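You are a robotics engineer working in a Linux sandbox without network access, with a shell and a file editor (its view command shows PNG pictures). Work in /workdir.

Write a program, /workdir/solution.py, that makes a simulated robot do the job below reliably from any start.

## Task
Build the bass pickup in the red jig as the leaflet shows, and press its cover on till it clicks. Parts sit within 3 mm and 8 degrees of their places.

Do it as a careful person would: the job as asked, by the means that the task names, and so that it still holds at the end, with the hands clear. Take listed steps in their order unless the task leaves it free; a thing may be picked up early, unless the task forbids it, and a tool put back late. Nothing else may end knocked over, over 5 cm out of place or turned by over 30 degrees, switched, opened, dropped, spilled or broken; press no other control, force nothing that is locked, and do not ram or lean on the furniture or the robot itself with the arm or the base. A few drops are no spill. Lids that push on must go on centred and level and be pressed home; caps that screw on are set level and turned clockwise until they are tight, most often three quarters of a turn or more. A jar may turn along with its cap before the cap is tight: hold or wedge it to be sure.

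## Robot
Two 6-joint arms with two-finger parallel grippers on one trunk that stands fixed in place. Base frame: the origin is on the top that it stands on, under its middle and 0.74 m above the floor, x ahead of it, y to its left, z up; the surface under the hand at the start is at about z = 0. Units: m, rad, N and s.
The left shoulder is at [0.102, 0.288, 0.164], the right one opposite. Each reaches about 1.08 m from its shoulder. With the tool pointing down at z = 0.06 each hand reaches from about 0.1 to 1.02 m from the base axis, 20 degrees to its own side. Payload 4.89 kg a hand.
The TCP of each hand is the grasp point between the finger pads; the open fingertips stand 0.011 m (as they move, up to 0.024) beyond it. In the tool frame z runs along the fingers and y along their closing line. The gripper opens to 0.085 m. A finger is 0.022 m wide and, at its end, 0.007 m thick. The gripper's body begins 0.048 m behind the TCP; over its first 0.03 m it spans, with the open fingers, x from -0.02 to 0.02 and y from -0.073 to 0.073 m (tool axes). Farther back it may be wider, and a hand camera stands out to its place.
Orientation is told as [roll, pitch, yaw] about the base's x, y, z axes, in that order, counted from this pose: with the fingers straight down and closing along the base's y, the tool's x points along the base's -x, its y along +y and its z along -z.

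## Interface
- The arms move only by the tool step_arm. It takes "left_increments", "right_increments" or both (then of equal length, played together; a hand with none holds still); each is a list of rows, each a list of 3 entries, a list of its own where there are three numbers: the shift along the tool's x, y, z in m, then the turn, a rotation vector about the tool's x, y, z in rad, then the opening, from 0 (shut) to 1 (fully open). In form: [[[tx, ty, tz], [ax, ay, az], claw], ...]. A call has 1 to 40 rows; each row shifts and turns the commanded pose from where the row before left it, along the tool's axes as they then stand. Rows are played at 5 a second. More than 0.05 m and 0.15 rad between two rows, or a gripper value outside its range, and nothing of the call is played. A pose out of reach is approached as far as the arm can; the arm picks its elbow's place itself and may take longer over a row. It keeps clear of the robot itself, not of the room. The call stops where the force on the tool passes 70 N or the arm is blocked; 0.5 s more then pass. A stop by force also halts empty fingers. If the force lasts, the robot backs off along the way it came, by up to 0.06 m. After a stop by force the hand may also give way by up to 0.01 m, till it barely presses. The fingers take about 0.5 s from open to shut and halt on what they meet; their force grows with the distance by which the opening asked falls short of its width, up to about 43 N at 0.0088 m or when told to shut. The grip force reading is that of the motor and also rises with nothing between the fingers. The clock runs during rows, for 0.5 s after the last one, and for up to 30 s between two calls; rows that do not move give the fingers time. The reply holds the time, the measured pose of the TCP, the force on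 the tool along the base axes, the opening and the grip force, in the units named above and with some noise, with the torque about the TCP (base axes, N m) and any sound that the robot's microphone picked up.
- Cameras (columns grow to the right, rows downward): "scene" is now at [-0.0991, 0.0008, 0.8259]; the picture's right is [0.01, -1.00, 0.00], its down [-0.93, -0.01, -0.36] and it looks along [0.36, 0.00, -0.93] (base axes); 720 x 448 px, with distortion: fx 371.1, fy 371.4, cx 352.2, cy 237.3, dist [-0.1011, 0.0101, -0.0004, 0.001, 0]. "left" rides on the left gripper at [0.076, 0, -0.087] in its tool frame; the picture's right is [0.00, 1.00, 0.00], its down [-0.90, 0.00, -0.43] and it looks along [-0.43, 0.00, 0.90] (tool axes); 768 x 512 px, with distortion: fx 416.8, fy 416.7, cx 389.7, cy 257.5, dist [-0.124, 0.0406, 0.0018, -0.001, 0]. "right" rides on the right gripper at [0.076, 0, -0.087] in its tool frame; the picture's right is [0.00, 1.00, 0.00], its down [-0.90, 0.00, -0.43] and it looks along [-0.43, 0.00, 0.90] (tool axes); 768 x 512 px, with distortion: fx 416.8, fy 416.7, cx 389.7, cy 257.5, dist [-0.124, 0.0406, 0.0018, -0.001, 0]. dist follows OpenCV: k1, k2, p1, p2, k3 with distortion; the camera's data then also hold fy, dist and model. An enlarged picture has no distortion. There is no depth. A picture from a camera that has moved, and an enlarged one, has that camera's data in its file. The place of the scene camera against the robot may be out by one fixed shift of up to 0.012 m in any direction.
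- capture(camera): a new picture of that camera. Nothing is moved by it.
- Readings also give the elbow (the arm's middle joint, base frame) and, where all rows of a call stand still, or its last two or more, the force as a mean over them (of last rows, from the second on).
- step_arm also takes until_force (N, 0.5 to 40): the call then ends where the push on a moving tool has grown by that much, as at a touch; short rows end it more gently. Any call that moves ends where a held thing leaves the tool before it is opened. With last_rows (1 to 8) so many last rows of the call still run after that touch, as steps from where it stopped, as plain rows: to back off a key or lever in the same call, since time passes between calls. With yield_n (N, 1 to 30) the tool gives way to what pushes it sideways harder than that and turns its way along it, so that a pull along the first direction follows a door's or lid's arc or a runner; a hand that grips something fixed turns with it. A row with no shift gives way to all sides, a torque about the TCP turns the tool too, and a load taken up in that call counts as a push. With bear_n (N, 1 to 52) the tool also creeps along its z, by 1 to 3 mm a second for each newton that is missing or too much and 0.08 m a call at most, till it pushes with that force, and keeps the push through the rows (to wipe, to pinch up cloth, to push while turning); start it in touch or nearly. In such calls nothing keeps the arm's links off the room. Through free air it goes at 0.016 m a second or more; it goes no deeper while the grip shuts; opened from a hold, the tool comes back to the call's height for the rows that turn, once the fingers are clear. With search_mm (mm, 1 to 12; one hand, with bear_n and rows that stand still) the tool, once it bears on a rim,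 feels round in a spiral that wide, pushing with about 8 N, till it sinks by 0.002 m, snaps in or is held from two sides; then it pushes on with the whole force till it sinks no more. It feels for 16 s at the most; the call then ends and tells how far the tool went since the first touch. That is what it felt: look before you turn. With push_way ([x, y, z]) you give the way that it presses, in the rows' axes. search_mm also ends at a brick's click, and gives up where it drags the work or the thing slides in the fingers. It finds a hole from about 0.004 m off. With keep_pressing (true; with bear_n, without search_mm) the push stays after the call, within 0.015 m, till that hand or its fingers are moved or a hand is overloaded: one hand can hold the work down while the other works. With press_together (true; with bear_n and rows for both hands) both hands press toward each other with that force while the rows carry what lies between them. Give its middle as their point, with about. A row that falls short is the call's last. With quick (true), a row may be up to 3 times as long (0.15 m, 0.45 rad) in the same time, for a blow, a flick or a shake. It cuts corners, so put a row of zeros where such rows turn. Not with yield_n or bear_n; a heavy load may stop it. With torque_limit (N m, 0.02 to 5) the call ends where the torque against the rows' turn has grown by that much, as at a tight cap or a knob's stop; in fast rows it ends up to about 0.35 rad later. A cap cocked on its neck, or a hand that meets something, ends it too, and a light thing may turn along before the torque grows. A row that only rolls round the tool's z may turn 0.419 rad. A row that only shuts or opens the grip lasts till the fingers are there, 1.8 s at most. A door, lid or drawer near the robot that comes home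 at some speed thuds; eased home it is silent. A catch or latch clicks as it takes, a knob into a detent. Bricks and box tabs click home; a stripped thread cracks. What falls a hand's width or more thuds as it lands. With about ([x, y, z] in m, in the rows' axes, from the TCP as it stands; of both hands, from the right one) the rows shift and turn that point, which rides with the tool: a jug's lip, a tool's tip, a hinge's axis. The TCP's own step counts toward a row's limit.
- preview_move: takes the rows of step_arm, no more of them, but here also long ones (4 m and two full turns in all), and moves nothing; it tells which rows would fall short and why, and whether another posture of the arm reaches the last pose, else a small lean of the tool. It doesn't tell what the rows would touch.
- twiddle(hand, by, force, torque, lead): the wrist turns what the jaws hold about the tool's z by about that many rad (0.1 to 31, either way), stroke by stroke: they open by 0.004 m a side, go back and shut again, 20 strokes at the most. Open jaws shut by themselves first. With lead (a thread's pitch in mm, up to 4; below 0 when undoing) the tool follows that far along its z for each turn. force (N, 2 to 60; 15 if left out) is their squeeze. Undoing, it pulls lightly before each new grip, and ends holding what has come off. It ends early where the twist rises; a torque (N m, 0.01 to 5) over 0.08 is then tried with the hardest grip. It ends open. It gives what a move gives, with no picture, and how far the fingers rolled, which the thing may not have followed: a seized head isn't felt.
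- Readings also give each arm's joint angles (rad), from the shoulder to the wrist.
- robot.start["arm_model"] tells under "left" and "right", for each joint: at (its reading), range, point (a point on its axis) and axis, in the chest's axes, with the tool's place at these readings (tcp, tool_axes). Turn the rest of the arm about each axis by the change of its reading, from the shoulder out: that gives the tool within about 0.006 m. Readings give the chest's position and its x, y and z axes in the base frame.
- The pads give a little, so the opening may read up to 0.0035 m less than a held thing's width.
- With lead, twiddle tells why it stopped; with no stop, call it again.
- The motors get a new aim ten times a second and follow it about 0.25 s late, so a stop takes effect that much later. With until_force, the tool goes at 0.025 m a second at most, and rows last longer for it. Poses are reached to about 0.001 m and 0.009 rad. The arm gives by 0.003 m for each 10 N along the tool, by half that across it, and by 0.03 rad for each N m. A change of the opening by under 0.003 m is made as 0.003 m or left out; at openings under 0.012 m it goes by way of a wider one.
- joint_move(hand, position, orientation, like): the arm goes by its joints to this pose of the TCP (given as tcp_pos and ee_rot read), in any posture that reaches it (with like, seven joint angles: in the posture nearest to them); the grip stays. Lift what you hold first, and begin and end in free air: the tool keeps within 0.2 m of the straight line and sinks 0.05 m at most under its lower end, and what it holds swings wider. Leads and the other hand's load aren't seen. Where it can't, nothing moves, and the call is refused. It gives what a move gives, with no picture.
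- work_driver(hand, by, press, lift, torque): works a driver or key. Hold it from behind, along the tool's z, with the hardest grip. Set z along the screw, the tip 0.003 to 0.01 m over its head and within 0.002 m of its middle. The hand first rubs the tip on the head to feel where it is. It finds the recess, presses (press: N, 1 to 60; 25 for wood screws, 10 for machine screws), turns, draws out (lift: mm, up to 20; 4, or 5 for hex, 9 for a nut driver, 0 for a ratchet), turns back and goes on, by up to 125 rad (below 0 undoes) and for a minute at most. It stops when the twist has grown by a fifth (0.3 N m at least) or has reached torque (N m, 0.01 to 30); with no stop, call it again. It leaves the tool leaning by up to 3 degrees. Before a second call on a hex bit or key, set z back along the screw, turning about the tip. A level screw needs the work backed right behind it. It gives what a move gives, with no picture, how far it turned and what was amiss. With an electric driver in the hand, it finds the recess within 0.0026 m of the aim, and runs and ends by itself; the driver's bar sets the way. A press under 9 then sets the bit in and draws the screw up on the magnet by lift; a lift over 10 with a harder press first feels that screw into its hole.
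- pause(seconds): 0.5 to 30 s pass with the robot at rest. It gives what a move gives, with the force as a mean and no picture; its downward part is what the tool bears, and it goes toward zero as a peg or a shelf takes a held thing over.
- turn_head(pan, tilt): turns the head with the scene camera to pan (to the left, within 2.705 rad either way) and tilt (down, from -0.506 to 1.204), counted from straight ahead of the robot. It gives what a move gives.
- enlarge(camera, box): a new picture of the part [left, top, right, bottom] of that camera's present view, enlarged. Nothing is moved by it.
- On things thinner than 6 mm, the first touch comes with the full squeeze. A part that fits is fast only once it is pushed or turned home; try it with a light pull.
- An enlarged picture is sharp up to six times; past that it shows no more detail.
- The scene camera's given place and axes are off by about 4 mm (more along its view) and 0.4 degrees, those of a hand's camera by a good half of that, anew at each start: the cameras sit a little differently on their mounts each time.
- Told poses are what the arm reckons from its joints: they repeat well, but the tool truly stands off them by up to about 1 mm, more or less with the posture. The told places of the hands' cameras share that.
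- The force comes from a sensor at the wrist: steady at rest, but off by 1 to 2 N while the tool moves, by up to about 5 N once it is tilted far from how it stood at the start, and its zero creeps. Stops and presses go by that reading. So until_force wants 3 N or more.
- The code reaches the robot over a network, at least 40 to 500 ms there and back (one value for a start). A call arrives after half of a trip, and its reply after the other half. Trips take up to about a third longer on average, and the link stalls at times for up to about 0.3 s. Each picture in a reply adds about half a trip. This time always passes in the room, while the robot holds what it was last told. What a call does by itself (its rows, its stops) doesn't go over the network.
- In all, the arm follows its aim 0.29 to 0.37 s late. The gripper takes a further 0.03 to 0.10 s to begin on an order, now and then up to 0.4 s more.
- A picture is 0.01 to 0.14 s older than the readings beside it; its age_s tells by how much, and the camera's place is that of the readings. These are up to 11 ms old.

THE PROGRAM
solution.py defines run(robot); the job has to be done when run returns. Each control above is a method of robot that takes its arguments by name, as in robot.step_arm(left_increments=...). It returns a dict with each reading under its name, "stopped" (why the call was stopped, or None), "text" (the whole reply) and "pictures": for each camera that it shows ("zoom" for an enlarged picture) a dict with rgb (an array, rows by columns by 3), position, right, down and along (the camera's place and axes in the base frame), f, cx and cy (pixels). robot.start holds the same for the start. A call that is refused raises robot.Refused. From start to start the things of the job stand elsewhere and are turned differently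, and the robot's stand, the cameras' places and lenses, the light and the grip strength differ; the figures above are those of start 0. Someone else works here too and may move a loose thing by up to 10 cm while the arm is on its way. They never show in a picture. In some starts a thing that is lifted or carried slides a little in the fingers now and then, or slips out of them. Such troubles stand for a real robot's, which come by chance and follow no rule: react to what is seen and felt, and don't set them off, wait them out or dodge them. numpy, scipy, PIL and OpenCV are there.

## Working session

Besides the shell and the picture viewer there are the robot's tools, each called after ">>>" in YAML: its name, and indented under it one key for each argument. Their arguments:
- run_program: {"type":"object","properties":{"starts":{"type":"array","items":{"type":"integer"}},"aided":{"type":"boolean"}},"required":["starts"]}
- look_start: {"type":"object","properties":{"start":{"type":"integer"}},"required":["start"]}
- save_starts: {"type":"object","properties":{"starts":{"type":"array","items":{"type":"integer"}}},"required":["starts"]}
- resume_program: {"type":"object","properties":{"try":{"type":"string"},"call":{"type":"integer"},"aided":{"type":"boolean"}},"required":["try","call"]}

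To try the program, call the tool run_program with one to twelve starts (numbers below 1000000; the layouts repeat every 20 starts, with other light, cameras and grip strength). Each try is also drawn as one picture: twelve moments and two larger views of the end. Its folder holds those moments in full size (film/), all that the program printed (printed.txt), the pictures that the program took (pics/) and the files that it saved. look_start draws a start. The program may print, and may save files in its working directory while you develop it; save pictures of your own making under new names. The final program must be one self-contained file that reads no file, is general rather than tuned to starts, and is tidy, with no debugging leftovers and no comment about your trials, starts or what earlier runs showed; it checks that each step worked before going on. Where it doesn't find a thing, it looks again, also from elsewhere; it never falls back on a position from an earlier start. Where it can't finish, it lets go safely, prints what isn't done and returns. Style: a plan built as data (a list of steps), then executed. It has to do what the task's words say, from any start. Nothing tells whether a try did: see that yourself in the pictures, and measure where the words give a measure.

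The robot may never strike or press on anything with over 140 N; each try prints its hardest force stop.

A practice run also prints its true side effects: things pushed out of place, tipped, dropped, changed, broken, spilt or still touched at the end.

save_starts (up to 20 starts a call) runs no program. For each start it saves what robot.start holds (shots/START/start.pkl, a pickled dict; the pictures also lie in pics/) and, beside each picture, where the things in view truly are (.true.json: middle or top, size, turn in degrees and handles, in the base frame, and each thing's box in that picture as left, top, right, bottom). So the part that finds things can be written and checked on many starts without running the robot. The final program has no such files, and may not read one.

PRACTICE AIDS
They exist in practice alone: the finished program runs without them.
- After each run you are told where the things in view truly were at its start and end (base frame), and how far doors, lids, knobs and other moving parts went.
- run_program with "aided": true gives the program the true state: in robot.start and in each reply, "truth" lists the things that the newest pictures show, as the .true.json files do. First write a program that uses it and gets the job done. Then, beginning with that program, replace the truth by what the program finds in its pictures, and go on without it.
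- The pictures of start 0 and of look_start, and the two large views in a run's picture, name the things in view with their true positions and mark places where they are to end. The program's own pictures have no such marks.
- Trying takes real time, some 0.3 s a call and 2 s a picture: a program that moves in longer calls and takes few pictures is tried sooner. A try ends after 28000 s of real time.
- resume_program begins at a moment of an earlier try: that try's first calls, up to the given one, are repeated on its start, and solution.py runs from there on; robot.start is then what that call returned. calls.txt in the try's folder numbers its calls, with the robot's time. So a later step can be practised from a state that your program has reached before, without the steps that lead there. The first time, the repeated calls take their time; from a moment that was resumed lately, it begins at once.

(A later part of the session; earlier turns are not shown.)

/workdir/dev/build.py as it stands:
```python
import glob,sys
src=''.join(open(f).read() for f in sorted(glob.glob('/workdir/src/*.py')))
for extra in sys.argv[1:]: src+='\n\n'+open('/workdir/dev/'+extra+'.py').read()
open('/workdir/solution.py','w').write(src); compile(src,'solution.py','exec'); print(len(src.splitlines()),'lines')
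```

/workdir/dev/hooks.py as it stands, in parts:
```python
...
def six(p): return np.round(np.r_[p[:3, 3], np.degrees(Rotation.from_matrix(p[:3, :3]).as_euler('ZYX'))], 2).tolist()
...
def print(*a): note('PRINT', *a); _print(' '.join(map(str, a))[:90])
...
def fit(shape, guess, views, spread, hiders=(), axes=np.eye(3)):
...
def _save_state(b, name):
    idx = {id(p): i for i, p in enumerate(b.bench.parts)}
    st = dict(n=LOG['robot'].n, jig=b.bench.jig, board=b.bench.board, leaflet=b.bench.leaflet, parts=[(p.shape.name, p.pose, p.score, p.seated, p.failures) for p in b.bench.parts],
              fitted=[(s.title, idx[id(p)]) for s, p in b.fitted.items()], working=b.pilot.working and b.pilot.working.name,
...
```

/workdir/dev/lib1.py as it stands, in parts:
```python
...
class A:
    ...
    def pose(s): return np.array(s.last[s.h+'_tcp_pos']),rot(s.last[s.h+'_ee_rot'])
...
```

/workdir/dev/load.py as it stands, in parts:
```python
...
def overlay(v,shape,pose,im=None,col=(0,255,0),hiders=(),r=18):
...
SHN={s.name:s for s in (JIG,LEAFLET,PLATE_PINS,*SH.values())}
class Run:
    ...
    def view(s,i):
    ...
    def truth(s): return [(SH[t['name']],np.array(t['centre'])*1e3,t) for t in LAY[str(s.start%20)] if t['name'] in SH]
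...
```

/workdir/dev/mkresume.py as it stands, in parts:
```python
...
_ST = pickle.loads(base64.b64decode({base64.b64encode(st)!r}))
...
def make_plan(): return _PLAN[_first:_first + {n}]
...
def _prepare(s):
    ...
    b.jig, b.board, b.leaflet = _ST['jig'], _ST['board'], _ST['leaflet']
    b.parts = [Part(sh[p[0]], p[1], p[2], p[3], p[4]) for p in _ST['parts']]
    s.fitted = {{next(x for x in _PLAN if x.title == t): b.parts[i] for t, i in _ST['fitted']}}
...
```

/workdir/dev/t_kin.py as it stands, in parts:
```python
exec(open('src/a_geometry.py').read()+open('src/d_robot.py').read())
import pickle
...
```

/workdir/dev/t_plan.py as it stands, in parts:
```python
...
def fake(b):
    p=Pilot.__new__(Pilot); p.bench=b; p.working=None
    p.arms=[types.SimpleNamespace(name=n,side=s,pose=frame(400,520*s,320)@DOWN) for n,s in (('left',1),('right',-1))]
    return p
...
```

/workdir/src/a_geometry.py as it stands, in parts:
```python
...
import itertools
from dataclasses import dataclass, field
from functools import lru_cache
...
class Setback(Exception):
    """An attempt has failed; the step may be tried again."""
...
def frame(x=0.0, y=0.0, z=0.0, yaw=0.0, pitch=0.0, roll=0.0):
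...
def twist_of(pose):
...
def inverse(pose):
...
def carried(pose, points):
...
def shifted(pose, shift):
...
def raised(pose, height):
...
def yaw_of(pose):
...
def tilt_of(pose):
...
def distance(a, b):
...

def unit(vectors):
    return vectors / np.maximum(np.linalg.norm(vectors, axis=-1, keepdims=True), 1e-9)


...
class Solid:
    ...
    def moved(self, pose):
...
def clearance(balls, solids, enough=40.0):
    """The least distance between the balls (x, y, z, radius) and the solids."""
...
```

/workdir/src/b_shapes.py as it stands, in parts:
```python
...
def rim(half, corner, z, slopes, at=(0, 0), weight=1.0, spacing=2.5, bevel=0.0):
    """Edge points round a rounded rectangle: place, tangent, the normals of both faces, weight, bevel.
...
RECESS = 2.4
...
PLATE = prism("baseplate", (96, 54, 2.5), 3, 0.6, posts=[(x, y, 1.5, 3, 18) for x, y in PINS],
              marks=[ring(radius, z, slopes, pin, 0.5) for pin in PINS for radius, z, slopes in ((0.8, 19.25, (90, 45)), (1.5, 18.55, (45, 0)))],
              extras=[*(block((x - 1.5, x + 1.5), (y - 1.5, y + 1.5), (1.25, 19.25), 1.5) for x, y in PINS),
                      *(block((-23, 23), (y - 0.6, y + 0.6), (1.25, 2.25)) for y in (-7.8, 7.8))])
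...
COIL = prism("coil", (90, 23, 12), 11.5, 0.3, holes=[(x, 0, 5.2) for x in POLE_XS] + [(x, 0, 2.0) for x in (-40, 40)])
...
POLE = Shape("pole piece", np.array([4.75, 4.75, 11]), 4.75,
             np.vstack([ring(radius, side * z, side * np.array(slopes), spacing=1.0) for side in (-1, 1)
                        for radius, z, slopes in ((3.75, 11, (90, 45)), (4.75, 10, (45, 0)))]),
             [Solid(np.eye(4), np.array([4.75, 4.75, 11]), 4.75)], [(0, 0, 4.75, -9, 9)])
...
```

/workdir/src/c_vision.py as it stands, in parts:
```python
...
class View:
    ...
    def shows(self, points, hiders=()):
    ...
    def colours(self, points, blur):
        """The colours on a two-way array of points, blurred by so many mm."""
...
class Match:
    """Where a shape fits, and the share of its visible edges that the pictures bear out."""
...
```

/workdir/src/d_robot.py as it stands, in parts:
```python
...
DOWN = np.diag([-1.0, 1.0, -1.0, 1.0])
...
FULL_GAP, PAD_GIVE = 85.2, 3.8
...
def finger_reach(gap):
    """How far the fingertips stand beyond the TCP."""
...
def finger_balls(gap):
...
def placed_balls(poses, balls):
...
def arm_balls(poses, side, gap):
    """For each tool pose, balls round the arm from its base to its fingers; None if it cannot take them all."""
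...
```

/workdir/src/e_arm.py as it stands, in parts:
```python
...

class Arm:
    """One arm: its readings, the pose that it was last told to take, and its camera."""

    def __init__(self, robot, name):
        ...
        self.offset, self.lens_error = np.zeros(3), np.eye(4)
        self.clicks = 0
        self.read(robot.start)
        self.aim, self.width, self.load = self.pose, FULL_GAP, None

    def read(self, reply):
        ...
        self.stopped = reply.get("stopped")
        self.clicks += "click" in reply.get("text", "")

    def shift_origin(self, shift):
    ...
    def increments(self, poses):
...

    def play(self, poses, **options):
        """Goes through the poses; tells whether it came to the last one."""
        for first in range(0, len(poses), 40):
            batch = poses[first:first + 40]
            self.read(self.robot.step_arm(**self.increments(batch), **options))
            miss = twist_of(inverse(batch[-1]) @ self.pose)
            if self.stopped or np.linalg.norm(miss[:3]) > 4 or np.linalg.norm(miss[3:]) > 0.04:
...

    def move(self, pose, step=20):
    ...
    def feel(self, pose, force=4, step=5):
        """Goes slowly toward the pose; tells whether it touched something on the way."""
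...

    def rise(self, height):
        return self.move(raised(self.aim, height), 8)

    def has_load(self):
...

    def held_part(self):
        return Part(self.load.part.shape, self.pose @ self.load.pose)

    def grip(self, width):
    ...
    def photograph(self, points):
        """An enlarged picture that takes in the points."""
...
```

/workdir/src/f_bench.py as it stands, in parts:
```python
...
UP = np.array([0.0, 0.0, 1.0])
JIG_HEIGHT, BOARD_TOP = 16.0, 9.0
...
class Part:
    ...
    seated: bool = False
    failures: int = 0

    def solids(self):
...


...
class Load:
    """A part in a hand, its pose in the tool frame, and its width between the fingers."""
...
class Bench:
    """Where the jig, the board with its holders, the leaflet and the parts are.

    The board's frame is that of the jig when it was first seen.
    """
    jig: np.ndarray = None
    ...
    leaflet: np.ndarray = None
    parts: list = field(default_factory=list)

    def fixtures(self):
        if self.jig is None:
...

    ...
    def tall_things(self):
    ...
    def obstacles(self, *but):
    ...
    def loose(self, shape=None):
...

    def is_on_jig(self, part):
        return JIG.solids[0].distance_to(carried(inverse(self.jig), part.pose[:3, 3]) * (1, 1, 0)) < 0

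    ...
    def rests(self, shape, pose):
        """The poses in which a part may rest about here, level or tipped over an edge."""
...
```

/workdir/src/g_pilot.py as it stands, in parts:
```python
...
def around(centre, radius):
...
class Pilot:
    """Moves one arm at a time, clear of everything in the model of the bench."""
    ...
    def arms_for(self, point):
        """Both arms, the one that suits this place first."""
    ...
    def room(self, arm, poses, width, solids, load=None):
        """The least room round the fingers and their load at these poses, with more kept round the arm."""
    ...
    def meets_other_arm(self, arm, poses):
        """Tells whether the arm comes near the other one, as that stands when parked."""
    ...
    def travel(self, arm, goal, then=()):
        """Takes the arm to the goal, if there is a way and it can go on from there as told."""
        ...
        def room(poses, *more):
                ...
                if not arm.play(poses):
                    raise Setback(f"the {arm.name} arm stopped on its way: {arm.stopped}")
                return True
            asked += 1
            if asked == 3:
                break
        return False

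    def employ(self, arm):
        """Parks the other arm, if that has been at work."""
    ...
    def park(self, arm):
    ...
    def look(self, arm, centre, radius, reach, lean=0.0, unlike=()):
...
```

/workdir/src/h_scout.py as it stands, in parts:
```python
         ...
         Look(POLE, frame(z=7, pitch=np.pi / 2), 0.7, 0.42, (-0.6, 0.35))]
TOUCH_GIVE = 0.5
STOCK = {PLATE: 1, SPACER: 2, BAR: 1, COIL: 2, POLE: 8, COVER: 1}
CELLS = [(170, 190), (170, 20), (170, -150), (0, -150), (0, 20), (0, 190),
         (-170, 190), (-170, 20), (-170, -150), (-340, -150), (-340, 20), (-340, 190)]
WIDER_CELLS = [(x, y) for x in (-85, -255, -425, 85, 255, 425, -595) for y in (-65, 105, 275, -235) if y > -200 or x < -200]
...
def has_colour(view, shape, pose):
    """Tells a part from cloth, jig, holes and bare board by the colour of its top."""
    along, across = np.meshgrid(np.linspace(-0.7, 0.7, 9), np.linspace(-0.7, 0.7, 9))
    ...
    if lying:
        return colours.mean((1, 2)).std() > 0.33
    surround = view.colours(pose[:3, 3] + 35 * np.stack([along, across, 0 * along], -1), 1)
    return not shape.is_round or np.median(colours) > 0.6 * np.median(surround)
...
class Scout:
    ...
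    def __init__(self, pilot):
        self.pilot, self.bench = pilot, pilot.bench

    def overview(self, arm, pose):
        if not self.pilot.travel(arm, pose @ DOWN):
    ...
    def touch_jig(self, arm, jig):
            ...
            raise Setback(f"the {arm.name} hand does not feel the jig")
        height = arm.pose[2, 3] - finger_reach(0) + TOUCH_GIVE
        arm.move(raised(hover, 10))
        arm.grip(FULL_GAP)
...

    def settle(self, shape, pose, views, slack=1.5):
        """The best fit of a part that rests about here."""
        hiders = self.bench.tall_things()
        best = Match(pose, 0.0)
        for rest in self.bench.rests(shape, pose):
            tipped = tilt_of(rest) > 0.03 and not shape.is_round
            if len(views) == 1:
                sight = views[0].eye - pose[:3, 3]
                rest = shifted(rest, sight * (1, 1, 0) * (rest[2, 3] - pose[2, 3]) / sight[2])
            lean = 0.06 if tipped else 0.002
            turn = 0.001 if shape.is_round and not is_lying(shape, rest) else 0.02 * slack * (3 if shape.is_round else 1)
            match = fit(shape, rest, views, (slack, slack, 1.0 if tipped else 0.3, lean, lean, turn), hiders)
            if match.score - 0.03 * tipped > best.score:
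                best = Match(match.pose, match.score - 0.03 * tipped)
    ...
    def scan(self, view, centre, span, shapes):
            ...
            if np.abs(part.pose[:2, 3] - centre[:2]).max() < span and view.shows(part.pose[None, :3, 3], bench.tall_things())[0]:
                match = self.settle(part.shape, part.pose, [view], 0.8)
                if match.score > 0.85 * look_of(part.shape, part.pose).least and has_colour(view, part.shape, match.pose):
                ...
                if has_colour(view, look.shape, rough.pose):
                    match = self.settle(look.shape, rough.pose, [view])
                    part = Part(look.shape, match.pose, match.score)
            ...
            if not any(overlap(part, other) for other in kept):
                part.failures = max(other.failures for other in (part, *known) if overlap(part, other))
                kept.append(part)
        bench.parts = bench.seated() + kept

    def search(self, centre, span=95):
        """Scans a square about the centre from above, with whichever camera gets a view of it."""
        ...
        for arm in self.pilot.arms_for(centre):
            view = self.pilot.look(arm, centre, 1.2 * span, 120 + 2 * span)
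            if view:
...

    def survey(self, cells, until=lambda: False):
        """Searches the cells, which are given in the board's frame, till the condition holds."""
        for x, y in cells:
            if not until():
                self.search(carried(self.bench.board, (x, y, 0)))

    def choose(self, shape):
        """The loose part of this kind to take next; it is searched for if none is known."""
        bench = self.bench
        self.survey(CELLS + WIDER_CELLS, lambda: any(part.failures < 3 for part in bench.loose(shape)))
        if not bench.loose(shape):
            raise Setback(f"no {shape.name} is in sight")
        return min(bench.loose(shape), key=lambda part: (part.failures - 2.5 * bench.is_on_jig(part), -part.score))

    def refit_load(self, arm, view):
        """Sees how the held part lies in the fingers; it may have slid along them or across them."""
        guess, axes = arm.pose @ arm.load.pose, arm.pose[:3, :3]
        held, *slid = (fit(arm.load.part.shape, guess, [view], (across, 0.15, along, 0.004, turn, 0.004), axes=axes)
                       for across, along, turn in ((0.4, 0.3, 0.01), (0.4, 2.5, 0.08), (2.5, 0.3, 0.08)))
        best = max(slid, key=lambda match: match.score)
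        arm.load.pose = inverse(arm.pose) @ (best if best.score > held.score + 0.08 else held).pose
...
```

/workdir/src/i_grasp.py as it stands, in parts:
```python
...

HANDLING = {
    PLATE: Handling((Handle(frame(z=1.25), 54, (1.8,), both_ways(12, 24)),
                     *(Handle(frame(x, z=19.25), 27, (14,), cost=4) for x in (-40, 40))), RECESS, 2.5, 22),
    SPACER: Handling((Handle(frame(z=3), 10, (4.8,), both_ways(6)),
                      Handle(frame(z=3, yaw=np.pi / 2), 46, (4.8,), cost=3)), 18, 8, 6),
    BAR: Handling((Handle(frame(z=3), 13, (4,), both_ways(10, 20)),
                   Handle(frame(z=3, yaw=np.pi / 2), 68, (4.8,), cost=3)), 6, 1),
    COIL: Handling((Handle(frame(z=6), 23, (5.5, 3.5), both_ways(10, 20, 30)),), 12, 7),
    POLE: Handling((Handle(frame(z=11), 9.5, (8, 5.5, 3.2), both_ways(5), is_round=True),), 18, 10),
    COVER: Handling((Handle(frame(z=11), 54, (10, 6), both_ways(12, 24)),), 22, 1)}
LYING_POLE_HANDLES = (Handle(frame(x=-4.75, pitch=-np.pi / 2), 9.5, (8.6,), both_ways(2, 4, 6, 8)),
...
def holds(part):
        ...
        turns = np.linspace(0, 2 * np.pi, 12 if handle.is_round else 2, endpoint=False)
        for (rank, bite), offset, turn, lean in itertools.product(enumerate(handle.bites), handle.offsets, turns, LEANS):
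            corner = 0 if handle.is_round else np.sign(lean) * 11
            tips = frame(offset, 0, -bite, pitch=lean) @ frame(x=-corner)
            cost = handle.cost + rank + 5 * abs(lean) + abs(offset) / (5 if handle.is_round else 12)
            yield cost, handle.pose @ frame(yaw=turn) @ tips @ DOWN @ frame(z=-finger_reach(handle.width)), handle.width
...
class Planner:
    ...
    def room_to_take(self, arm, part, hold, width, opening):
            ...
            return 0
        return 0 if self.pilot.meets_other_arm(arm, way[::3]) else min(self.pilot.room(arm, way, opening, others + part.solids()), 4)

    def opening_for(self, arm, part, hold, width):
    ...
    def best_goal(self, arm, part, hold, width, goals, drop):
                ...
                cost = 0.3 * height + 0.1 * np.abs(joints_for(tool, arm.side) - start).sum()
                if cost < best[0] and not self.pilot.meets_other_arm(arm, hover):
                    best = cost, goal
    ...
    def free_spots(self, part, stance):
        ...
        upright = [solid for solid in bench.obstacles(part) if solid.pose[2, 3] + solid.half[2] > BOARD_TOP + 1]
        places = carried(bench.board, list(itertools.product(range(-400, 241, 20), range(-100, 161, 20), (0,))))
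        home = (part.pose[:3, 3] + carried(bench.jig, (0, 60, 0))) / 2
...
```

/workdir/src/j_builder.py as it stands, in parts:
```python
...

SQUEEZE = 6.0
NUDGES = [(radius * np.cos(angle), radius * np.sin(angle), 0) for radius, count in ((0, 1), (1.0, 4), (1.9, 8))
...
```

```bash
cd /workdir; cp -r src dev/src_016; python3 - <<'E'
def sub(f, *pairs):
    s = open(f).read()
    for a, b in pairs:
        assert s.count(a) == 1, (f, a, s.count(a))
        s = s.replace(a, b)
    open(f, 'w').write(s)

sub('src/e_arm.py',
('''        self.clicks = 0
''', '''        self.heard_click, self.barred = False, []
'''),
('''        self.clicks += "click" in reply.get("text", "")
''', '''        self.heard_click |= any(sound in reply.get("text", "") for sound in ("click", "snap"))
'''),
('''    def play(self, poses, **options):
        """Goes through the poses; tells whether it came to the last one."""
        for first in range(0, len(poses), 40):
            batch = poses[first:first + 40]
            self.read(self.robot.step_arm(**self.increments(batch), **options))
''', '''    def is_barred_from(self, pose):
        """Tells whether no way was found to a pose close to this one."""
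        gaps = (twist_of(inverse(pose) @ other) for other in self.barred)
        return any(np.linalg.norm(gap[:3]) < 20 and np.linalg.norm(gap[3:]) < 0.12 for gap in gaps)

    def play(self, poses, **options):
        """Goes through the poses; tells whether it came to the last one."""
        for first in range(0, len(poses), 40):
            batch = poses[first:first + 40]
            try:
                self.read(self.robot.step_arm(**self.increments(batch), **options))
            except self.robot.Refused as refusal:
                raise Setback(f"the {self.name} arm refuses a move: {refusal}") from refusal
'''),
('''    def rise(self, height):''', '''    def height_above(self, pose):
        """How far above a pose the tool stands, where it bears lightly on something."""
        return self.pose[2, 3] + TOUCH_GIVE - pose[2, 3]

    def rise(self, height):'''),
('''class Arm:''', '''TOUCH_GIVE = 0.5


class Arm:'''))

sub('src/f_bench.py',
('''    failures: int = 0
''', ''),
('''    The board's frame is that of the jig when it was first seen.
''', '''    The board's frame is that of the jig when it was first seen. Tried are the places where a part was reached for.
'''),
('''    parts: list = field(default_factory=list)
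''', '''    parts: list = field(default_factory=list)
    tried: list = field(default_factory=list)
'''),
('''    def is_on_jig(self, part):''', '''    def note_try(self, part):
        self.tried.append(part.pose[:2, 3].copy())

    def tries(self, part):
        return sum(np.linalg.norm(place - part.pose[:2, 3]) < 6 for place in self.tried)

    def is_on_jig(self, part):'''))

sub('src/g_pilot.py',
('''            if asked == 3:
                break
        return False
''', '''            if asked == 3:
                break
        arm.barred.append(goal)
        return False
'''),
('''                    raise Setback(f"the {arm.name} arm stopped on its way: {arm.stopped}")
''', '''                    arm.check_load()
                    raise Setback(f"the {arm.name} arm stopped on its way")
'''))
sub('src/e_arm.py',
('''    def held_part(self):''', '''    def check_load(self):
        if self.load is not None and not self.has_load():
            raise Setback(f"the {self.load.part.shape.name} slipped out")

    def held_part(self):'''))

sub('src/h_scout.py',
('TOUCH_GIVE = 0.5\n', ''),
('''        return colours.mean((1, 2)).std() > 0.33
''', '''        streaks = colours.mean((1, 2))
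        return streaks.std() > max(0.33, 1.25 * (colours.mean(2) - streaks[:, None]).std())
'''),
('''by the colour of its top."""''', '''by the colour of its top; a lying pole shines in streaks."""'''),
('''        self.pilot, self.bench = pilot, pilot.bench
''', '''        self.pilot, self.bench = pilot, pilot.bench
        self.unsearched = []
'''),
('''    def settle(self, shape, pose, views, slack=1.5):
        """The best fit of a part that rests about here."""
        hiders = self.bench.tall_things()
        best = Match(pose, 0.0)
        for rest in self.bench.rests(shape, pose):
            tipped = tilt_of(rest) > 0.03 and not shape.is_round
            if len(views) == 1:
                sight = views[0].eye - pose[:3, 3]
                rest = shifted(rest, sight * (1, 1, 0) * (rest[2, 3] - pose[2, 3]) / sight[2])
            lean = 0.06 if tipped else 0.002
            turn = 0.001 if shape.is_round and not is_lying(shape, rest) else 0.02 * slack * (3 if shape.is_round else 1)
            match = fit(shape, rest, views, (slack, slack, 1.0 if tipped else 0.3, lean, lean, turn), hiders)
''', '''    def settle(self, shape, pose, view, slack=1.5, caught=False):
        """The best fit of a part that rests about here; a caught one may also hang just as the pose says."""
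        hiders, sight = self.bench.tall_things(), view.eye - pose[:3, 3]
        best = Match(pose, 0.0)
        for rest in self.bench.rests(shape, pose) + [pose] * caught:
            tipped = (tilt_of(rest) > 0.03 or rest is pose) and not shape.is_round
            rest = shifted(rest, sight * (1, 1, 0) * (rest[2, 3] - pose[2, 3]) / sight[2])
            lean = 0.06 if tipped else 0.002
            turn = 0.001 if shape.is_round and not is_lying(shape, rest) else 0.02 * slack * (3 if shape.is_round else 1)
            match = fit(shape, rest, [view], (slack, slack, 1.0 if tipped else 0.3, lean, lean, turn), hiders)
'''),
('self.settle(part.shape, part.pose, [view], 0.8)', 'self.settle(part.shape, part.pose, view, 0.8, bench.is_on_jig(part))'),
('self.settle(look.shape, rough.pose, [view])', 'self.settle(look.shape, rough.pose, view)'),
('''                part.failures = max(other.failures for other in (part, *known) if overlap(part, other))
''', ''),
('def search(self, centre, span=95):', 'def search(self, centre, span=95, lean=0.0):'),
('120 + 2 * span)', '120 + 2 * span, lean)'),
('''    def survey(self, cells, until=lambda: False):
        """Searches the cells, which are given in the board's frame, till the condition holds."""
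        for x, y in cells:
            if not until():
                self.search(carried(self.bench.board, (x, y, 0)))

    def choose(self, shape):
        """The loose part of this kind to take next; it is searched for if none is known."""
        bench = self.bench
        self.survey(CELLS + WIDER_CELLS, lambda: any(part.failures < 3 for part in bench.loose(shape)))
        if not bench.loose(shape):
            raise Setback(f"no {shape.name} is in sight")
        return min(bench.loose(shape), key=lambda part: (part.failures - 2.5 * bench.is_on_jig(part), -part.score))

    def refit_load(self, arm, view):
        """Sees how the held part lies in the fingers; it may have slid along them or across them."""
        guess, axes = arm.pose @ arm.load.pose, arm.pose[:3, :3]
        held, *slid = (fit(arm.load.part.shape, guess, [view], (across, 0.15, along, 0.004, turn, 0.004), axes=axes)
                       for across, along, turn in ((0.4, 0.3, 0.01), (0.4, 2.5, 0.08), (2.5, 0.3, 0.08)))
''', '''    def survey(self):
        for x, y in CELLS:
            self.search(carried(self.bench.board, (x, y, 0)))

    def start_afresh(self):
        """Counts the whole bench as still to be searched, from above and then from the side."""
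        self.unsearched = [(x, y, lean) for lean in (0.0, 0.3) for x, y in CELLS + WIDER_CELLS]

    def choose(self, shape):
        """The loose part of this kind to take next; the search goes on while none is known that promises well."""
        bench = self.bench
        while self.unsearched and all(bench.tries(part) > 3 for part in bench.loose(shape)):
            x, y, lean = self.unsearched.pop(0)
            self.search(carried(bench.board, (x, y, 0)), lean=lean)
        if not bench.loose(shape):
            raise Setback(f"no {shape.name} is in sight")
        return min(bench.loose(shape), key=lambda part: (bench.tries(part) - 2.5 * bench.is_on_jig(part), -part.score))

    def refit_load(self, arm, view):
        """Sees how the held part lies: the fingers give sideways, and it may have slid or swung between them."""
        shape, guess, axes = arm.load.part.shape, arm.pose @ arm.load.pose, arm.pose[:3, :3]
        first = fit(shape, guess, [view], (0.4, 1.2, 0.3, 0.004, 0.01, 0.004), axes=axes)
        aside = axes[:, 1] * ((first.pose - guess)[:3, 3] @ axes[:, 1])
        view.blinds = [solid.moved(frame(*aside)) for solid in view.blinds]
        held, *slid = (fit(shape, shifted(guess, aside), [view], (across, 0.5, along, 0.004, turn, 0.006), axes=axes)
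                       for across, along, turn in ((0.4, 0.3, 0.01), (0.4, 2.5, 0.08), (2.5, 0.3, 0.08)))
'''),
('        height = arm.pose[2, 3] - finger_reach(0) + TOUCH_GIVE\n', '        height = arm.height_above(frame(z=finger_reach(0)))\n'))

sub('src/i_grasp.py',
('''    PLATE: Handling((Handle(frame(z=1.25), 54, (1.8,), both_ways(12, 24)),
                     *(Handle(frame(x, z=19.25), 27, (14,), cost=4) for x in (-40, 40))), RECESS, 2.5, 22),
''', '''    PLATE: Handling((*(Handle(frame(x, z=19.25), 27, (14, 10)) for x in (-40, 40)),
                     Handle(frame(z=1.25), 54, (4,), both_ways(12, 24))), RECESS, 5, 22),
'''),
('13, (4,), both_ways(10, 20)', '13, (4.8, 4), both_ways(10, 20)'),
('(5.5, 3.5), both_ways(10, 20, 30)', '(9, 5.5, 3.5), both_ways(10, 20, 30)'),
('(8, 5.5, 3.2), both_ways(5)', '(11, 8, 5.5, 3.4), both_ways(5)'),
('(10, 6), both_ways(12, 24)', '(14, 9, 5), both_ways(12, 24)'),
('for (rank, bite), offset, turn, lean in itertools.product(enumerate(handle.bites), handle.offsets, turns, LEANS):',
 'for bite, offset, turn, lean in itertools.product(handle.bites, handle.offsets, turns, LEANS):'),
('cost = handle.cost + rank + 5', 'cost = handle.cost + 40 / bite + 5'),
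('''        return 0 if self.pilot.meets_other_arm(arm, way[::3]) else min(self.pilot.room(arm, way, opening, others + part.solids()), 4)
''', '''        if arm.is_barred_from(way[-1]) or self.pilot.meets_other_arm(arm, way[::3]):
            return 0
        return min(self.pilot.room(arm, way, opening, others + part.solids()), 4)
'''),
('if cost < best[0] and not self.pilot.meets_other_arm(arm, hover):', 'if cost < best[0] and not arm.is_barred_from(hover[0]) and not self.pilot.meets_other_arm(arm, hover):'),
('range(-400, 241, 20)', 'range(-320, 241, 20)'))

s = open('src/j_builder.py').read()
s = s[:s.index('SQUEEZE = 6.0')] + '''ATTEMPTS = 8
SQUEEZE = 6.0
SEATED_WITHIN = 0.9
NUDGES = [(radius * np.cos(angle), radius * np.sin(angle), 0) for radius, count in ((0, 1), (1.0, 4), (1.9, 8))
          for angle in np.arange(count) * 2 * np.pi / count]


class Builder:
    """Carries out the steps of the plan."""

    def __init__(self, robot):
        self.bench = Bench()
        self.pilot = Pilot(robot, self.bench)
        self.scout, self.planner = Scout(self.pilot), Planner(self.pilot)
        self.fitted = {}

    def prepare(self):
        """Finds the jig and the leaflet, gets to know both cameras, and surveys the bench."""
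        for arm in self.pilot.arms:
            arm.rise(max(360 - arm.pose[2, 3], 0))
        for _ in range(3):
            try:
                for arm in self.pilot.arms:
                    self.pilot.park(arm)
                self.scout.find_jig()
                self.scout.find_leaflet()
                for arm in self.pilot.arms_for((0, 0))[::-1]:
                    self.scout.calibrate(arm)
                return self.scout.survey()
            except Setback as setback:
                print(f"looking round: {setback}")
        raise Setback("the bench cannot be made out")

    def seats(self, step):
        return alike(step.shape, (self.bench.jig if step.onto is None else self.fitted[step.onto].pose) @ step.place)

    def carry_out(self, step):
        self.scout.start_afresh()
        for arm in self.pilot.arms:
            arm.barred.clear()
        for attempt in range(ATTEMPTS):
            try:
                if attempt:
                    self.recover(step)
                part = self.fallen_home(step) or self.insert(step, self.fetch(step))
                self.confirm(step, self.pilot.working, part)
                self.fitted[step] = part
                return
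            except Setback as setback:
                print(f"{step.title}: {setback}")
        raise Setback(f"{ATTEMPTS} attempts have failed")

    def fallen_home(self, step):
        """A loose part that seems to lie in the step's seat already; None if there is none."""
        for part in self.bench.loose(step.shape):
            if distance(part.pose, self.seats(step)[0]) < 2.5 and is_level(part) and self.bench.tries(part) < 2:
                part.pose = nearest_of(self.seats(step), part.pose)
                return part
        return None

    def fetch(self, step):
        """Brings a part to above its seat; an awkward one is set straight first. Gives the arm that holds it."""
        handling = HANDLING[step.shape]
        for _ in range(ATTEMPTS):
            part = self.scout.choose(step.shape)
            direct = self.planner.grasp(part, self.seats(step), handling.drop) if is_level(part) else None
            grasp = direct or self.planner.staging_grasp(part)
            if grasp is None:
                self.bench.note_try(part)
                self.scout.search(part.pose[:3, 3], 50)
            elif self.approach(part, grasp):
                self.take(part, grasp)
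                if direct:
                    self.carry(grasp.arm, grasp.goal, max(handling.entry + 8, 24))
                    return grasp.arm
                self.set_down(grasp.arm, grasp.goal)
        raise Setback(f"no {step.shape.name} can be taken")

    def approach(self, part, grasp):
        """Hovers over the part and looks again; tells whether the grasp still holds good."""
        arm, before = grasp.arm, part.pose
        self.pilot.employ(arm)
        arm.grip(grasp.opening)
        if not self.pilot.travel(arm, raised(before @ grasp.hold, HOVER), [before @ grasp.hold]):
            return False
        self.scout.scan(arm.photograph(outline(part, 30)), before[:3, 3], 35, {part.shape, POLE})
        if part not in self.bench.parts:
            self.bench.note_try(part)
            self.scout.search(before[:3, 3], 125)
            return False
        change = twist_of(inverse(before) @ part.pose)
        if np.linalg.norm(change[:3]) > 4 or np.linalg.norm(change[3:]) > (0.3 if part.shape.is_round else 0.08):
            return False
        return self.planner.room_to_take(arm, part, grasp.hold, grasp.width, grasp.opening) > 0.7

    def take(self, part, grasp):
        arm, tool = grasp.arm, part.pose @ grasp.hold
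        self.bench.note_try(part)
        if not arm.move(raised(tool, 20), 8) or arm.feel(raised(tool, 3)) or not arm.move(tool):
            raise Setback(f"the fingers met something on their way to the {part.shape.name}")
        arm.grip(grasp.width - SQUEEZE)
        if not -PAD_GIVE < arm.gap - grasp.width < 1.5:
            raise Setback(f"the fingers did not close on the {part.shape.name}")
        arm.load, arm.heard_click = Load(part, inverse(grasp.hold), grasp.width), False
        arm.rise(HOVER)
        arm.check_load()

    def carry(self, arm, goal, height):
        """Brings the held part to this height above the goal."""
        tool = goal @ inverse(arm.load.pose)
        if not self.pilot.travel(arm, raised(tool, height), [raised(tool, 1)]):
            raise Setback(f"there is no way to carry the {arm.load.part.shape.name}")
        arm.check_load()

    def let_go(self, arm, pose):
        """Opens the fingers and lifts them off the part, which comes to rest in this pose."""
        part, width = arm.load.part, arm.load.width
        part.pose, arm.load = pose, None
        arm.grip(width + LET_GO)
        arm.rise(HOVER)
        return part

    def set_down(self, arm, goal):
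        self.carry(arm, goal, 20)
        self.scout.refit_load(arm, arm.photograph(outline(arm.held_part(), 10)))
        tool = goal @ inverse(arm.load.pose)
        arm.move(raised(tool, 7), 8)
        arm.feel(raised(tool, -4), 3, 1.5)
        arm.check_load()
        self.let_go(arm, next(iter(self.bench.rests(arm.load.part.shape, goal)), goal))

    def insert(self, step, arm):
        """Lines the held part up by sight and lowers it by touch, trying close by where it meets a rim."""
        handling, load = HANDLING[step.shape], arm.load
        support = self.scout.line_up(arm, self.fitted.get(step.onto))
        seat = nearest_of(alike(step.shape, support @ step.place), arm.held_part().pose)
        low = self.planner.release_height(arm, load.part, seat @ inverse(load.pose), load.width, handling.drop + 2)
        if low is None:
            raise Setback(f"the {step.shape.name} has slid too far in the fingers")
        inside = max(handling.entry - 2.5, low)
        for nudge in NUDGES:
            tool = shifted(seat, nudge) @ inverse(load.pose)
            arm.move(raised(tool, handling.entry + 2.5), 4)
            touched = arm.feel(raised(tool, inside), 3, 1)
            arm.check_load()
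            if not touched or arm.height_above(tool) < inside + 1.2:
                if inside > low:
                    arm.feel(raised(tool, low), 8, 2.5)
                return self.let_go(arm, seat)
            arm.rise(5)
        raise Setback(f"the {step.shape.name} does not enter")

    def confirm(self, step, arm, part):
        """Presses the part home, and checks by touch and by sight that it is there."""
        gap = HANDLING[part.shape].press_gap
        tool = frame(*part.pose[:2, 3], part.pose[2, 3] + part.shape.half[2] + finger_reach(gap), yaw_of(arm.pose @ DOWN)) @ DOWN
        arm.grip(gap)
        if not self.pilot.travel(arm, raised(tool, 24)):
            raise Setback(f"there is no way to feel the {part.shape.name}")
        height = self.height_felt(arm, tool)
        for force in (20, 35, 52) if step.clicks else (10, 20):
            if arm.heard_click if step.clicks else height < SEATED_WITHIN:
                break
            rub = [] if step.clicks else [shifted(arm.aim, shift) for shift in around(np.zeros(3), 1.8)[[0, 4, 1, 6, 2, 7, 3, 5, 0]]]
            arm.play([arm.aim] * 10 + rub + [arm.aim] * 5, bear_n=force)
            arm.move(raised(tool, height + 6), 4)
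            height = self.height_felt(arm, tool)
        arm.move(raised(tool, HOVER), 8)
        arm.grip(2 * part.shape.half[1] + 24)
        if abs(height) > 1.5 or step.clicks and not arm.heard_click or not self.scout.is_in_seat(arm, part):
            self.bench.note_try(part)
            part.pose = raised(part.pose, max(height, 0))
            raise Setback(f"the {part.shape.name} is not home")
        part.seated = True

    def height_felt(self, arm, tool):
        """How far above this pose the tool touches something."""
        arm.feel(raised(tool, -4), 4, 2.5)
        return arm.height_above(tool)

    def recover(self, step):
        """Empties the working hand, lifts it, and looks where things have got to; a lost part may have fallen home."""
        arm = self.pilot.working or self.pilot.arms[0]
        below = carried(arm.pose, (0, 0, 25)) * (1, 1, 0) + JIG_HEIGHT * UP
        if arm.has_load():
            arm.rise(20)
            self.set_down(arm, self.planner.resting_goal(arm))
        elif arm.load is not None:
            lost, arm.load, seat = arm.load.part, None, self.seats(step)[0]
            lost.pose = seat
            if np.linalg.norm((seat[:3, 3] - below)[:2]) > 60:
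                self.bench.parts.remove(lost)
            self.scout.start_afresh()
        else:
            arm.grip(arm.gap + LET_GO)
            arm.rise(HOVER)
        self.scout.check_jig()
        self.scout.search(below, 110)

    def stand_clear(self):
        """Sets down what is still held, if need be straight below the hand, and parks the working arm."""
        arm = self.pilot.working
        if arm is not None and arm.has_load():
            with suppress(Setback):
                self.set_down(arm, self.planner.resting_goal(arm))
        if arm is not None and arm.has_load():
            arm.feel(raised(arm.aim, -arm.aim[2, 3]))
            self.let_go(arm, arm.held_part().pose)
        if arm is not None:
            arm.load = None
            try:
                self.pilot.park(arm)
            except Setback:
                arm.rise(100)


def run(robot):
    builder, plan = Builder(robot), make_plan()
    try:
        builder.prepare()
        for step in plan:
            builder.carry_out(step)
    except Setback as setback:
        print(f"Giving up: {setback}.")
    builder.stand_clear()
    undone = [step.title for step in plan if step not in builder.fitted]
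    print("Not done: " + "; ".join(undone) if undone else "The pickup is built and its cover has clicked home.")
'''
open('src/j_builder.py', 'w').write(s)
sub('src/a_geometry.py', ('from dataclasses import', 'from contextlib import suppress\nfrom dataclasses import'),
('''def unit(vectors):''', '''def nearest_of(poses, pose):
    """Of poses at one place, the one that is turned most like this one."""
    return max(poses, key=lambda other: np.trace(other[:3, :3].T @ pose[:3, :3]))


def unit(vectors):'''))
sub('dev/hooks.py', ("p.seated, p.failures)", "p.seated)"), ("jig=b.bench.jig, board", "tried=b.bench.tried, jig=b.bench.jig, board"))
sub('dev/mkresume.py', ("p[3], p[4]) for p in _ST['parts']]", "p[3]) for p in _ST['parts']]; b.tried = _ST.get('tried', [])"))
sub('dev/t_plan.py', ("pose=frame(400,520*s,320)@DOWN)", "pose=frame(400,520*s,320)@DOWN,is_barred_from=lambda p:False)"))
E
cat dev/t_scan.py; export OMP_NUM_THREADS=1 OPENBLAS_NUM_THREADS=1; time python3 dev/t_plan.py
```

```text
exec(open('dev/load.py').read())
from multiprocessing import Pool
import types
def job(d):
    cv2.setNumThreads(1); t0=time.time()
    r=Run(d); b=Bench(r.log['jig'],r.log['jig'],r.log['leaflet']); T=r.truth(); sc=Scout(types.SimpleNamespace(bench=b))
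    for c,i in r.log['cells']: sc.scan(r.view(i),c,95,list(STOCK))
    o=d[-2:]+' %.0fs '%(time.time()-t0)+' '.join(str(len(b.loose(s))) for s in STOCK); used=set(); errs=[]
    for sh,c,t in T:
        P=[p for p in b.parts if p.shape is sh and np.linalg.norm(p.pose[:3,3]-c-(0,0,-9*(sh is PLATE)))<4]
        if not P: o+=f'\n   MISSED {sh.name} {c} tilt {t["tilt"]}'; continue
        used.add(P[0]); tl=np.degrees(tilt_of(P[0].pose))
        if abs(tl-t['tilt'])>2 or 2<t['tilt']<80: o+=f'\n   tilt {sh.name} {tl:.0f} vs {t["tilt"]} {P[0].pose[:3,3]-c} {P[0].score:.2f}'
    for p in b.parts:
        if p not in used and (p.shape is not POLE or p.score<0.55 or tilt_of(p.pose)>.5): o+=f'\n   extra {p.shape.name} {six(p.pose)} {p.score:.2f}'
    return o
if __name__=='__main__':
    with Pool(2) as p: print('\n'.join(p.map(job,[d for d in SURVEYS if len(sys.argv)<2 or d[-2:] in sys.argv[1:]])))
t0: base(l w27+12 t0 o40 h0.0) spac(l w10+12 t34 o9 h0.0) spac(l w10+12 t34 o9 h0.0) coilS(r w23+5 t32 o21 h0.0) pole(r w10+12 t0 o5 h7.5) pole(r w10+12 t11 o0 h10) pole(r w10+12 t11 o5 h10) poleS(l w10+5 t46 o4 h1.0) 26s
21: base(l w27+12 t0 o40 h0.0) spac(l w10+12 t0 o0 h0.0) spac(l w10+12 t0 o0 h0.0) alni(l w13+12 t0 o0 h0.0) coil(r w23+12 t0 o0 h0.0) coil(r w23+12 t0 o0 h6.0) pole(r w10+12 t0 o0 h7.5) pole(r w10+12 t0 o0 h7.5) pole(r w10+12 t0 o0 h7.5) pole(r w10+12 t0 o0 h7.5) pole(r w10+12 t11 o0 h10) pole(r w10+12 t0 o0 h7.5) pole(r w10+12 t11 o0 h10) pole(r w10+12 t0 o0 h7.5) cove(l w54+12 t0 o0 h0.0) 20s
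22: base(l w27+12 t0 o40 h0.0) pole(r w10+12 t11 o0 h10) pole(r w10+12 t11 o0 h10) 19s
23: base(l w27+12 t0 o40 h0.0) pole(r w10+12 t11 o0 h7.0) pole(r w10+12 t11 o0 h7.0) poleS(r w10+12 t46 o4 h0.0) poleS(r w10+12 t46 o4 h0.0) 29s
24: base(l w27+12 t0 o40 h0.0) coilS(r w23+12 t17 o0 h0.0) pole(r w10+12 t11 o0 h10) pole(r w10+12 t23 o0 h9.0) poleS(r w10+12 t11 o2 h0.0) poleS(r w10+12 t34 o2 h0.0) 32s
25: base(l w27+12 t0 o40 h0.0) coil(r w23+12 t0 o20 h6.0) pole(r w10+12 t11 o0 h10) [no cove] 19s
26: base(l w27+12 t0 o40 h0.0) [no pole] 16s
27: base(l w27+12 t0 o40 h0.0) spac(l w10+12 t46 o8 h0.0) spac(l w10+12 t60 o5 h0.0) alni(l w13+12 t0 o10 h0.0) coilS(r w23+12 t11 o10 h0.0) pole(r w10+12 t11 o0 h10) pole(r w10+12 t11 o0 h10) pole(l w10+12 t23 o5 h10) poleS(r w10+12 t11 o2 h0.0) poleS(r w10+12 t34 o2 h0.0) 37s
28: base(l w27+12 t0 o40 h0.0) coilS(r w23+12 t10 o0 h0.0) pole(r w10+12 t11 o0 h10) pole(r w10+12 t11 o0 h7.0) pole(r w10+12 t23 o0 h9.0) 30s
29: base(l w27+12 t0 o40 h0.0) 18s
30: baseS(l w27+12 t9 o40 h0.0) base(l w27+12 t0 o40 h0.0) coil(r w23+4 t0 o10 h0.0) pole(r w10+12 t11 o0 h10) pole(r w10+12 t11 o0 h10) 22s
31: base(l w27+12 t0 o40 h0.0) spac(l w10+12 t23 o4 h0.0) coil(r w23+12 t0 o10 h6.0) pole(r w10+8 t11 o0 h7.0) pole(r w10+12 t11 o0 h10) pole(r w10+12 t23 o0 h9.0) pole(r w10+12 t11 o0 h10) 24s
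33: base(l w27+12 t0 o40 h0.0) spac(l w10+12 t11 o11 h0.0) spac(l w10+12 t46 o8 h0.0) [FAIL coil [351.  58.  11.  84.   4.  24.]] pole(r w10+12 t11 o0 h10) pole(r w10+12 t23 o5 h10) pole(r w10+12 t11 o5 h10) pole(r w10+12 t11 o0 h10) pole(r w10+12 t11 o0 h10) [no pole] 28s
35: base(r w27+12 t0 o40 h0.0) pole(r w10+12 t11 o5 h6.0) pole(r w10+12 t11 o0 h10) pole(r w10+12 t11 o0 h10) poleS(r w10+12 t34 o2 h0.0) 27s
36: base(l w27+12 t0 o40 h0.0) coil(r w23+5 t0 o10 h0.0) poleS(r w10+12 t46 o4 h1.0) [no cove] 23s
38: base(l w27+12 t0 o40 h0.0) pole(r w10+12 t11 o0 h10) pole(r w10+12 t0 o5 h7.5) pole(r w10+12 t23 o0 h9.0) 23s
39: base(l w27+12 t0 o40 h0.0) coilS(r w23+12 t8 o0 h0.0) pole(r w10+12 t23 o0 h9.0) pole(r w10+12 t11 o0 h10) pole(r w10+12 t11 o0 h10) pole(r w10+12 t11 o0 h10) 23s
real	3m34.134s
user	6m56.695s
sys	0m0.097s
```

```bash
cd /workdir; export OMP_NUM_THREADS=1 OPENBLAS_NUM_THREADS=1; cat > dev/t_one.py <<'E'
exec(open('dev/t_plan.py').read().split('def job')[0])
d='/workdir/runs/014_start33'; r=Run(d); b=Bench(r.log['jig'],r.log['jig'],r.log['leaflet']); pilot=fake(b); pl=Planner(pilot)
b.parts=[Part(SHN[n],p,s) for n,p,s in pickle.load(open(d+'/parts.pkl','rb'))]
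print('jig',six(b.jig),'leaflet',six(b.leaflet))
for p in b.parts:
    if p.shape is COIL: print(six(p.pose),six(inverse(b.jig)@p.pose),six(inverse(b.leaflet)@p.pose),p.score)
print([(c,t['tilt']) for sh,c,t in r.truth() if sh is COIL])
part=[p for p in b.parts if p.shape is COIL and not is_level(p)][0]
obs=b.obstacles(part); res=[]
for cost,hold,w in holds(part):
    T=part.pose@hold
    for arm in pilot.arms:
        balls=arm_balls(T[None],arm.side,27)
        if balls is None: continue
        tips=placed_balls(T[None],finger_balls(27))
        res.append((min(clearance(tips,obs,20),clearance(balls[:,9:],obs,26)-6),arm.name,round(cost,1),[round(clearance(tips,s,20),1) for s in (b.fixtures(),b.tall_things())],round(clearance(balls[:,9:],obs,26),1),six(hold).round()))
for x in sorted(res,key=lambda x:-x[0])[:8]: print(x)
ims=[]
for c,i in r.log['cells']:
    v=r.view(i)
    if v.shows(part.pose[None,:3,3])[0]: ims.append(overlay(v,COIL,part.pose))
cv2.imwrite('dev/m.png',np.hstack(ims[:2]))
E
python3 dev/t_one.py; python3 dev/t_scan.py t0 23 24 27 35 36
```

```text
jig [229.63  39.94  16.    89.96   0.     0.  ] leaflet [376.79  89.08  -0.94  89.87   0.     0.  ]
[ 259.24 -135.18   14.95   89.78   -0.     -0.  ] [-175.1   -29.72   -1.05   -0.19   -0.     -0.  ] [-224.51  117.06   15.89   -0.1    -0.     -0.  ] 0.8668940118337367
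[351.02  57.63  11.18  84.37   3.64  23.85] [  17.77 -121.38   -4.82   -5.59    3.64   23.85] [-31.5   25.71  12.12  -5.5    3.64  23.85] 0.820822876258759
[(array([352.,  58.,  12.]), 27), (array([ 260., -135.,   15.]), 0)]
(np.float64(-26.327689489663797), 'left', 17.9, [np.float64(7.1), np.float64(-26.3)], np.float64(-2.8), array([-39.,   0.,  27.,  -0., -46., 180.]))
(np.float64(-26.327689489663797), 'right', 17.9, [np.float64(7.1), np.float64(-26.3)], np.float64(-2.8), array([-39.,   0.,  27.,  -0., -46., 180.]))
(np.float64(-26.327689489663797), 'left', 17.9, [np.float64(7.1), np.float64(-26.3)], np.float64(-2.8), array([-39.,   0.,  27., 180.,  46., 180.]))
(np.float64(-26.327689489663797), 'right', 17.9, [np.float64(7.1), np.float64(-26.3)], np.float64(-2.8), array([-39.,   0.,  27., 180.,  46., 180.]))
(np.float64(-26.533801503845268), 'left', 13.8, [np.float64(5.3), np.float64(-26.5)], np.float64(-3.0), array([-39.,   0.,  25.,  -0., -46., 180.]))
(np.float64(-26.533801503845268), 'right', 13.8, [np.float64(5.3), np.float64(-26.5)], np.float64(-3.0), array([-39.,   0.,  25.,  -0., -46., 180.]))
(np.float64(-26.533801503845268), 'left', 13.8, [np.float64(5.3), np.float64(-26.5)], np.float64(-3.0), array([-39.,   0.,  25., 180.,  46., 180.]))
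(np.float64(-26.533801503845268), 'right', 13.8, [np.float64(5.3), np.float64(-26.5)], np.float64(-3.0), array([-39.,   0.,  25., 180.,  46., 180.]))multiprocessing.pool.RemoteTraceback: 
"""
Traceback (most recent call last):
  File "/workdir/dev/t_scan.py", line 7, in job
    for c,i in r.log['cells']: sc.scan(r.view(i),c,95,list(STOCK))
                               ~~~~~~~^^^^^^^^^^^^^^^^^^^^^^^^^^^^
  File "/workdir/src/h_scout.py", line 178, in scan
    match = self.settle(part.shape, part.pose, view, 0.8, bench.is_on_jig(part))
  File "/workdir/src/h_scout.py", line 154, in settle
    for rest in self.bench.rests(shape, pose) + [pose] * caught:
                                                ~~~~~~~^~~~~~~~
TypeError: can't multiply sequence by non-int of type 'numpy.bool'
"""

The above exception was the direct cause of the following exception:

Traceback (most recent call last):
  File "/workdir/dev/t_scan.py", line 18, in <module>
    with Pool(2) as p: print('\n'.join(p.map(job,[d for d in SURVEYS if len(sys.argv)<2 or d[-2:] in sys.argv[1:]])))
                                       ~~~~~^^^^^^^^^^^^^^^^^^^^^^^^^^^^^^^^^^^^^^^^^^^^^^^^^^^^^^^^^^^^^^^^^^^^^^^
TypeError: can't multiply sequence by non-int of type 'numpy.bool'
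```

View /workdir/dev/m.png

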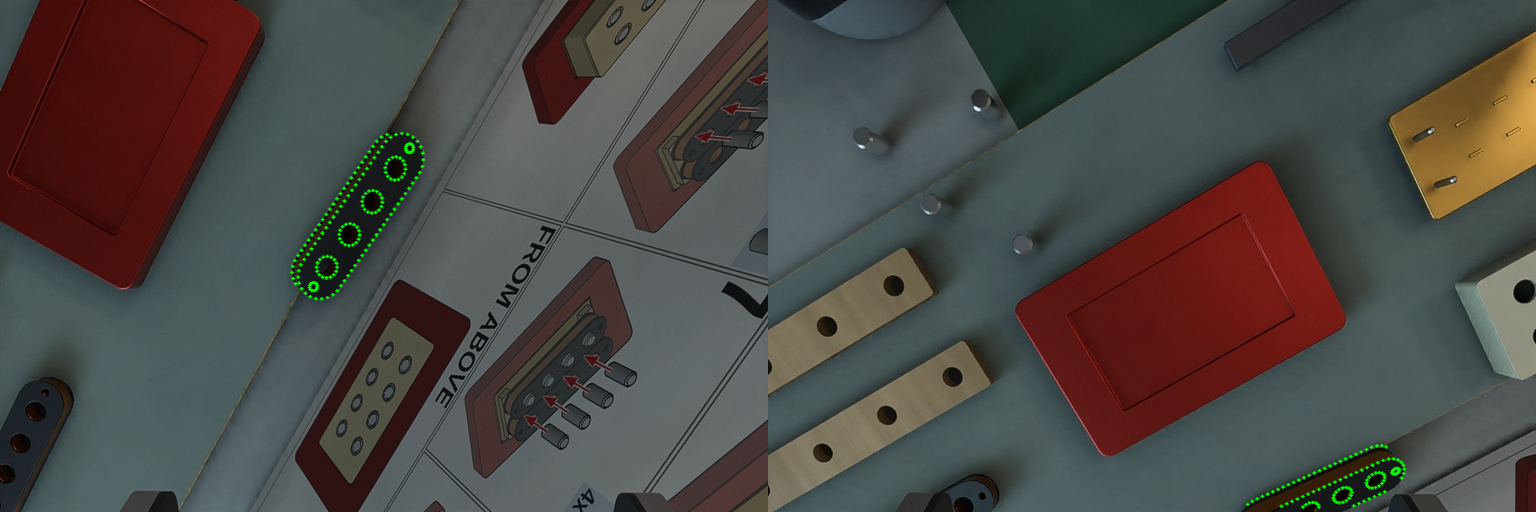

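```bash
cd /workdir; export OMP_NUM_THREADS=1 OPENBLAS_NUM_THREADS=1; cat > dev/sub.py <<'E'
def sub(f, *pairs):
    s = open('/workdir/'+f).read()
    for a, b in pairs:
        assert s.count(a) == 1, (f, a, s.count(a))
        s = s.replace(a, b)
    open('/workdir/'+f, 'w').write(s)
E
PYTHONPATH=dev python3 - <<'E'
from sub import sub
sub('src/h_scout.py', ('+ [pose] * caught:', '+ ([pose] if caught else []):'))
sub('src/i_grasp.py',
('''HANDLING = {''', '''def askew(shape):
    """Handles on two opposite long edges of a tipped part, for a hand that has no room to tip as far."""
    for roll in (0.3, 0.42):
        _, y, z = carried(frame(roll=-roll), shape.half)
        yield from (Handle(frame(roll=side * roll) @ frame(z=-z), 2 * y, (2.5, 1.7), both_ways(10, 20)) for side in (-1, 1))


HANDLING = {'''),
('(9, 5.5, 3.5), both_ways(10, 20, 30)),)', '(9, 5.5, 3.5), both_ways(10, 20, 30)), *askew(COIL))'))
E
python3 dev/t_plan.py 33 t0;  python3 dev/t_scan.py t0 23 24 27 35 36; python3 dev/build.py hooks
```

```text
t0: base(l w27+12 t0 o40 h0.0) spac(l w10+12 t34 o9 h0.0) spac(l w10+12 t34 o9 h0.0) coilS(r w23+5 t32 o21 h0.0) pole(r w10+12 t0 o5 h7.5) pole(r w10+12 t11 o0 h10) pole(r w10+12 t11 o5 h10) poleS(l w10+5 t46 o4 h1.0) 26s
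33: base(l w27+12 t0 o40 h0.0) spac(l w10+12 t11 o11 h0.0) spac(l w10+12 t46 o8 h0.0) [FAIL coil [351.  58.  11.  84.   4.  24.]] pole(r w10+12 t11 o0 h10) pole(r w10+12 t23 o5 h10) pole(r w10+12 t11 o5 h10) pole(r w10+12 t11 o0 h10) pole(r w10+12 t11 o0 h10) [no pole] 30s
t0 11s 1 2 1 2 8 1
   tilt coil 29 vs 34 [-0.6  -0.22 -1.74] 0.77
   extra spacer [191.9  313.95  20.01  -0.14   0.     0.  ] 0.80
23 12s 1 2 1 2 9 1
   extra pole piece [158.77 -96.02   4.76 -89.78  89.99 179.87] 0.44
24 11s 1 2 1 2 8 1
   tilt coil 17 vs 17 [ 0.21  0.48 -0.38] 0.87
27 11s 1 2 1 2 10 1
   tilt coil 11 vs 10 [-0.77 -1.64 -0.71] 0.71
   MISSED pole piece [ 116. -181.    5.] tilt 90
   extra spacer [141.96 313.87  20.03  -0.1    0.01   0.  ] 0.82
   extra pole piece [ 120.28 -182.38    4.8    86.91   90.     -2.85] 0.53
   extra pole piece [152.1  -29.83  28.99  -0.    -0.    -0.  ] 0.51
   extra pole piece [ 335.39 -104.59   13.75 -178.83   89.99 -179.49] 0.44
35 11s 1 2 1 2 8 1
36 10s 1 2 1 2 8 0
   MISSED cover [412. 215.  20.] tilt 0
1742 lines
```

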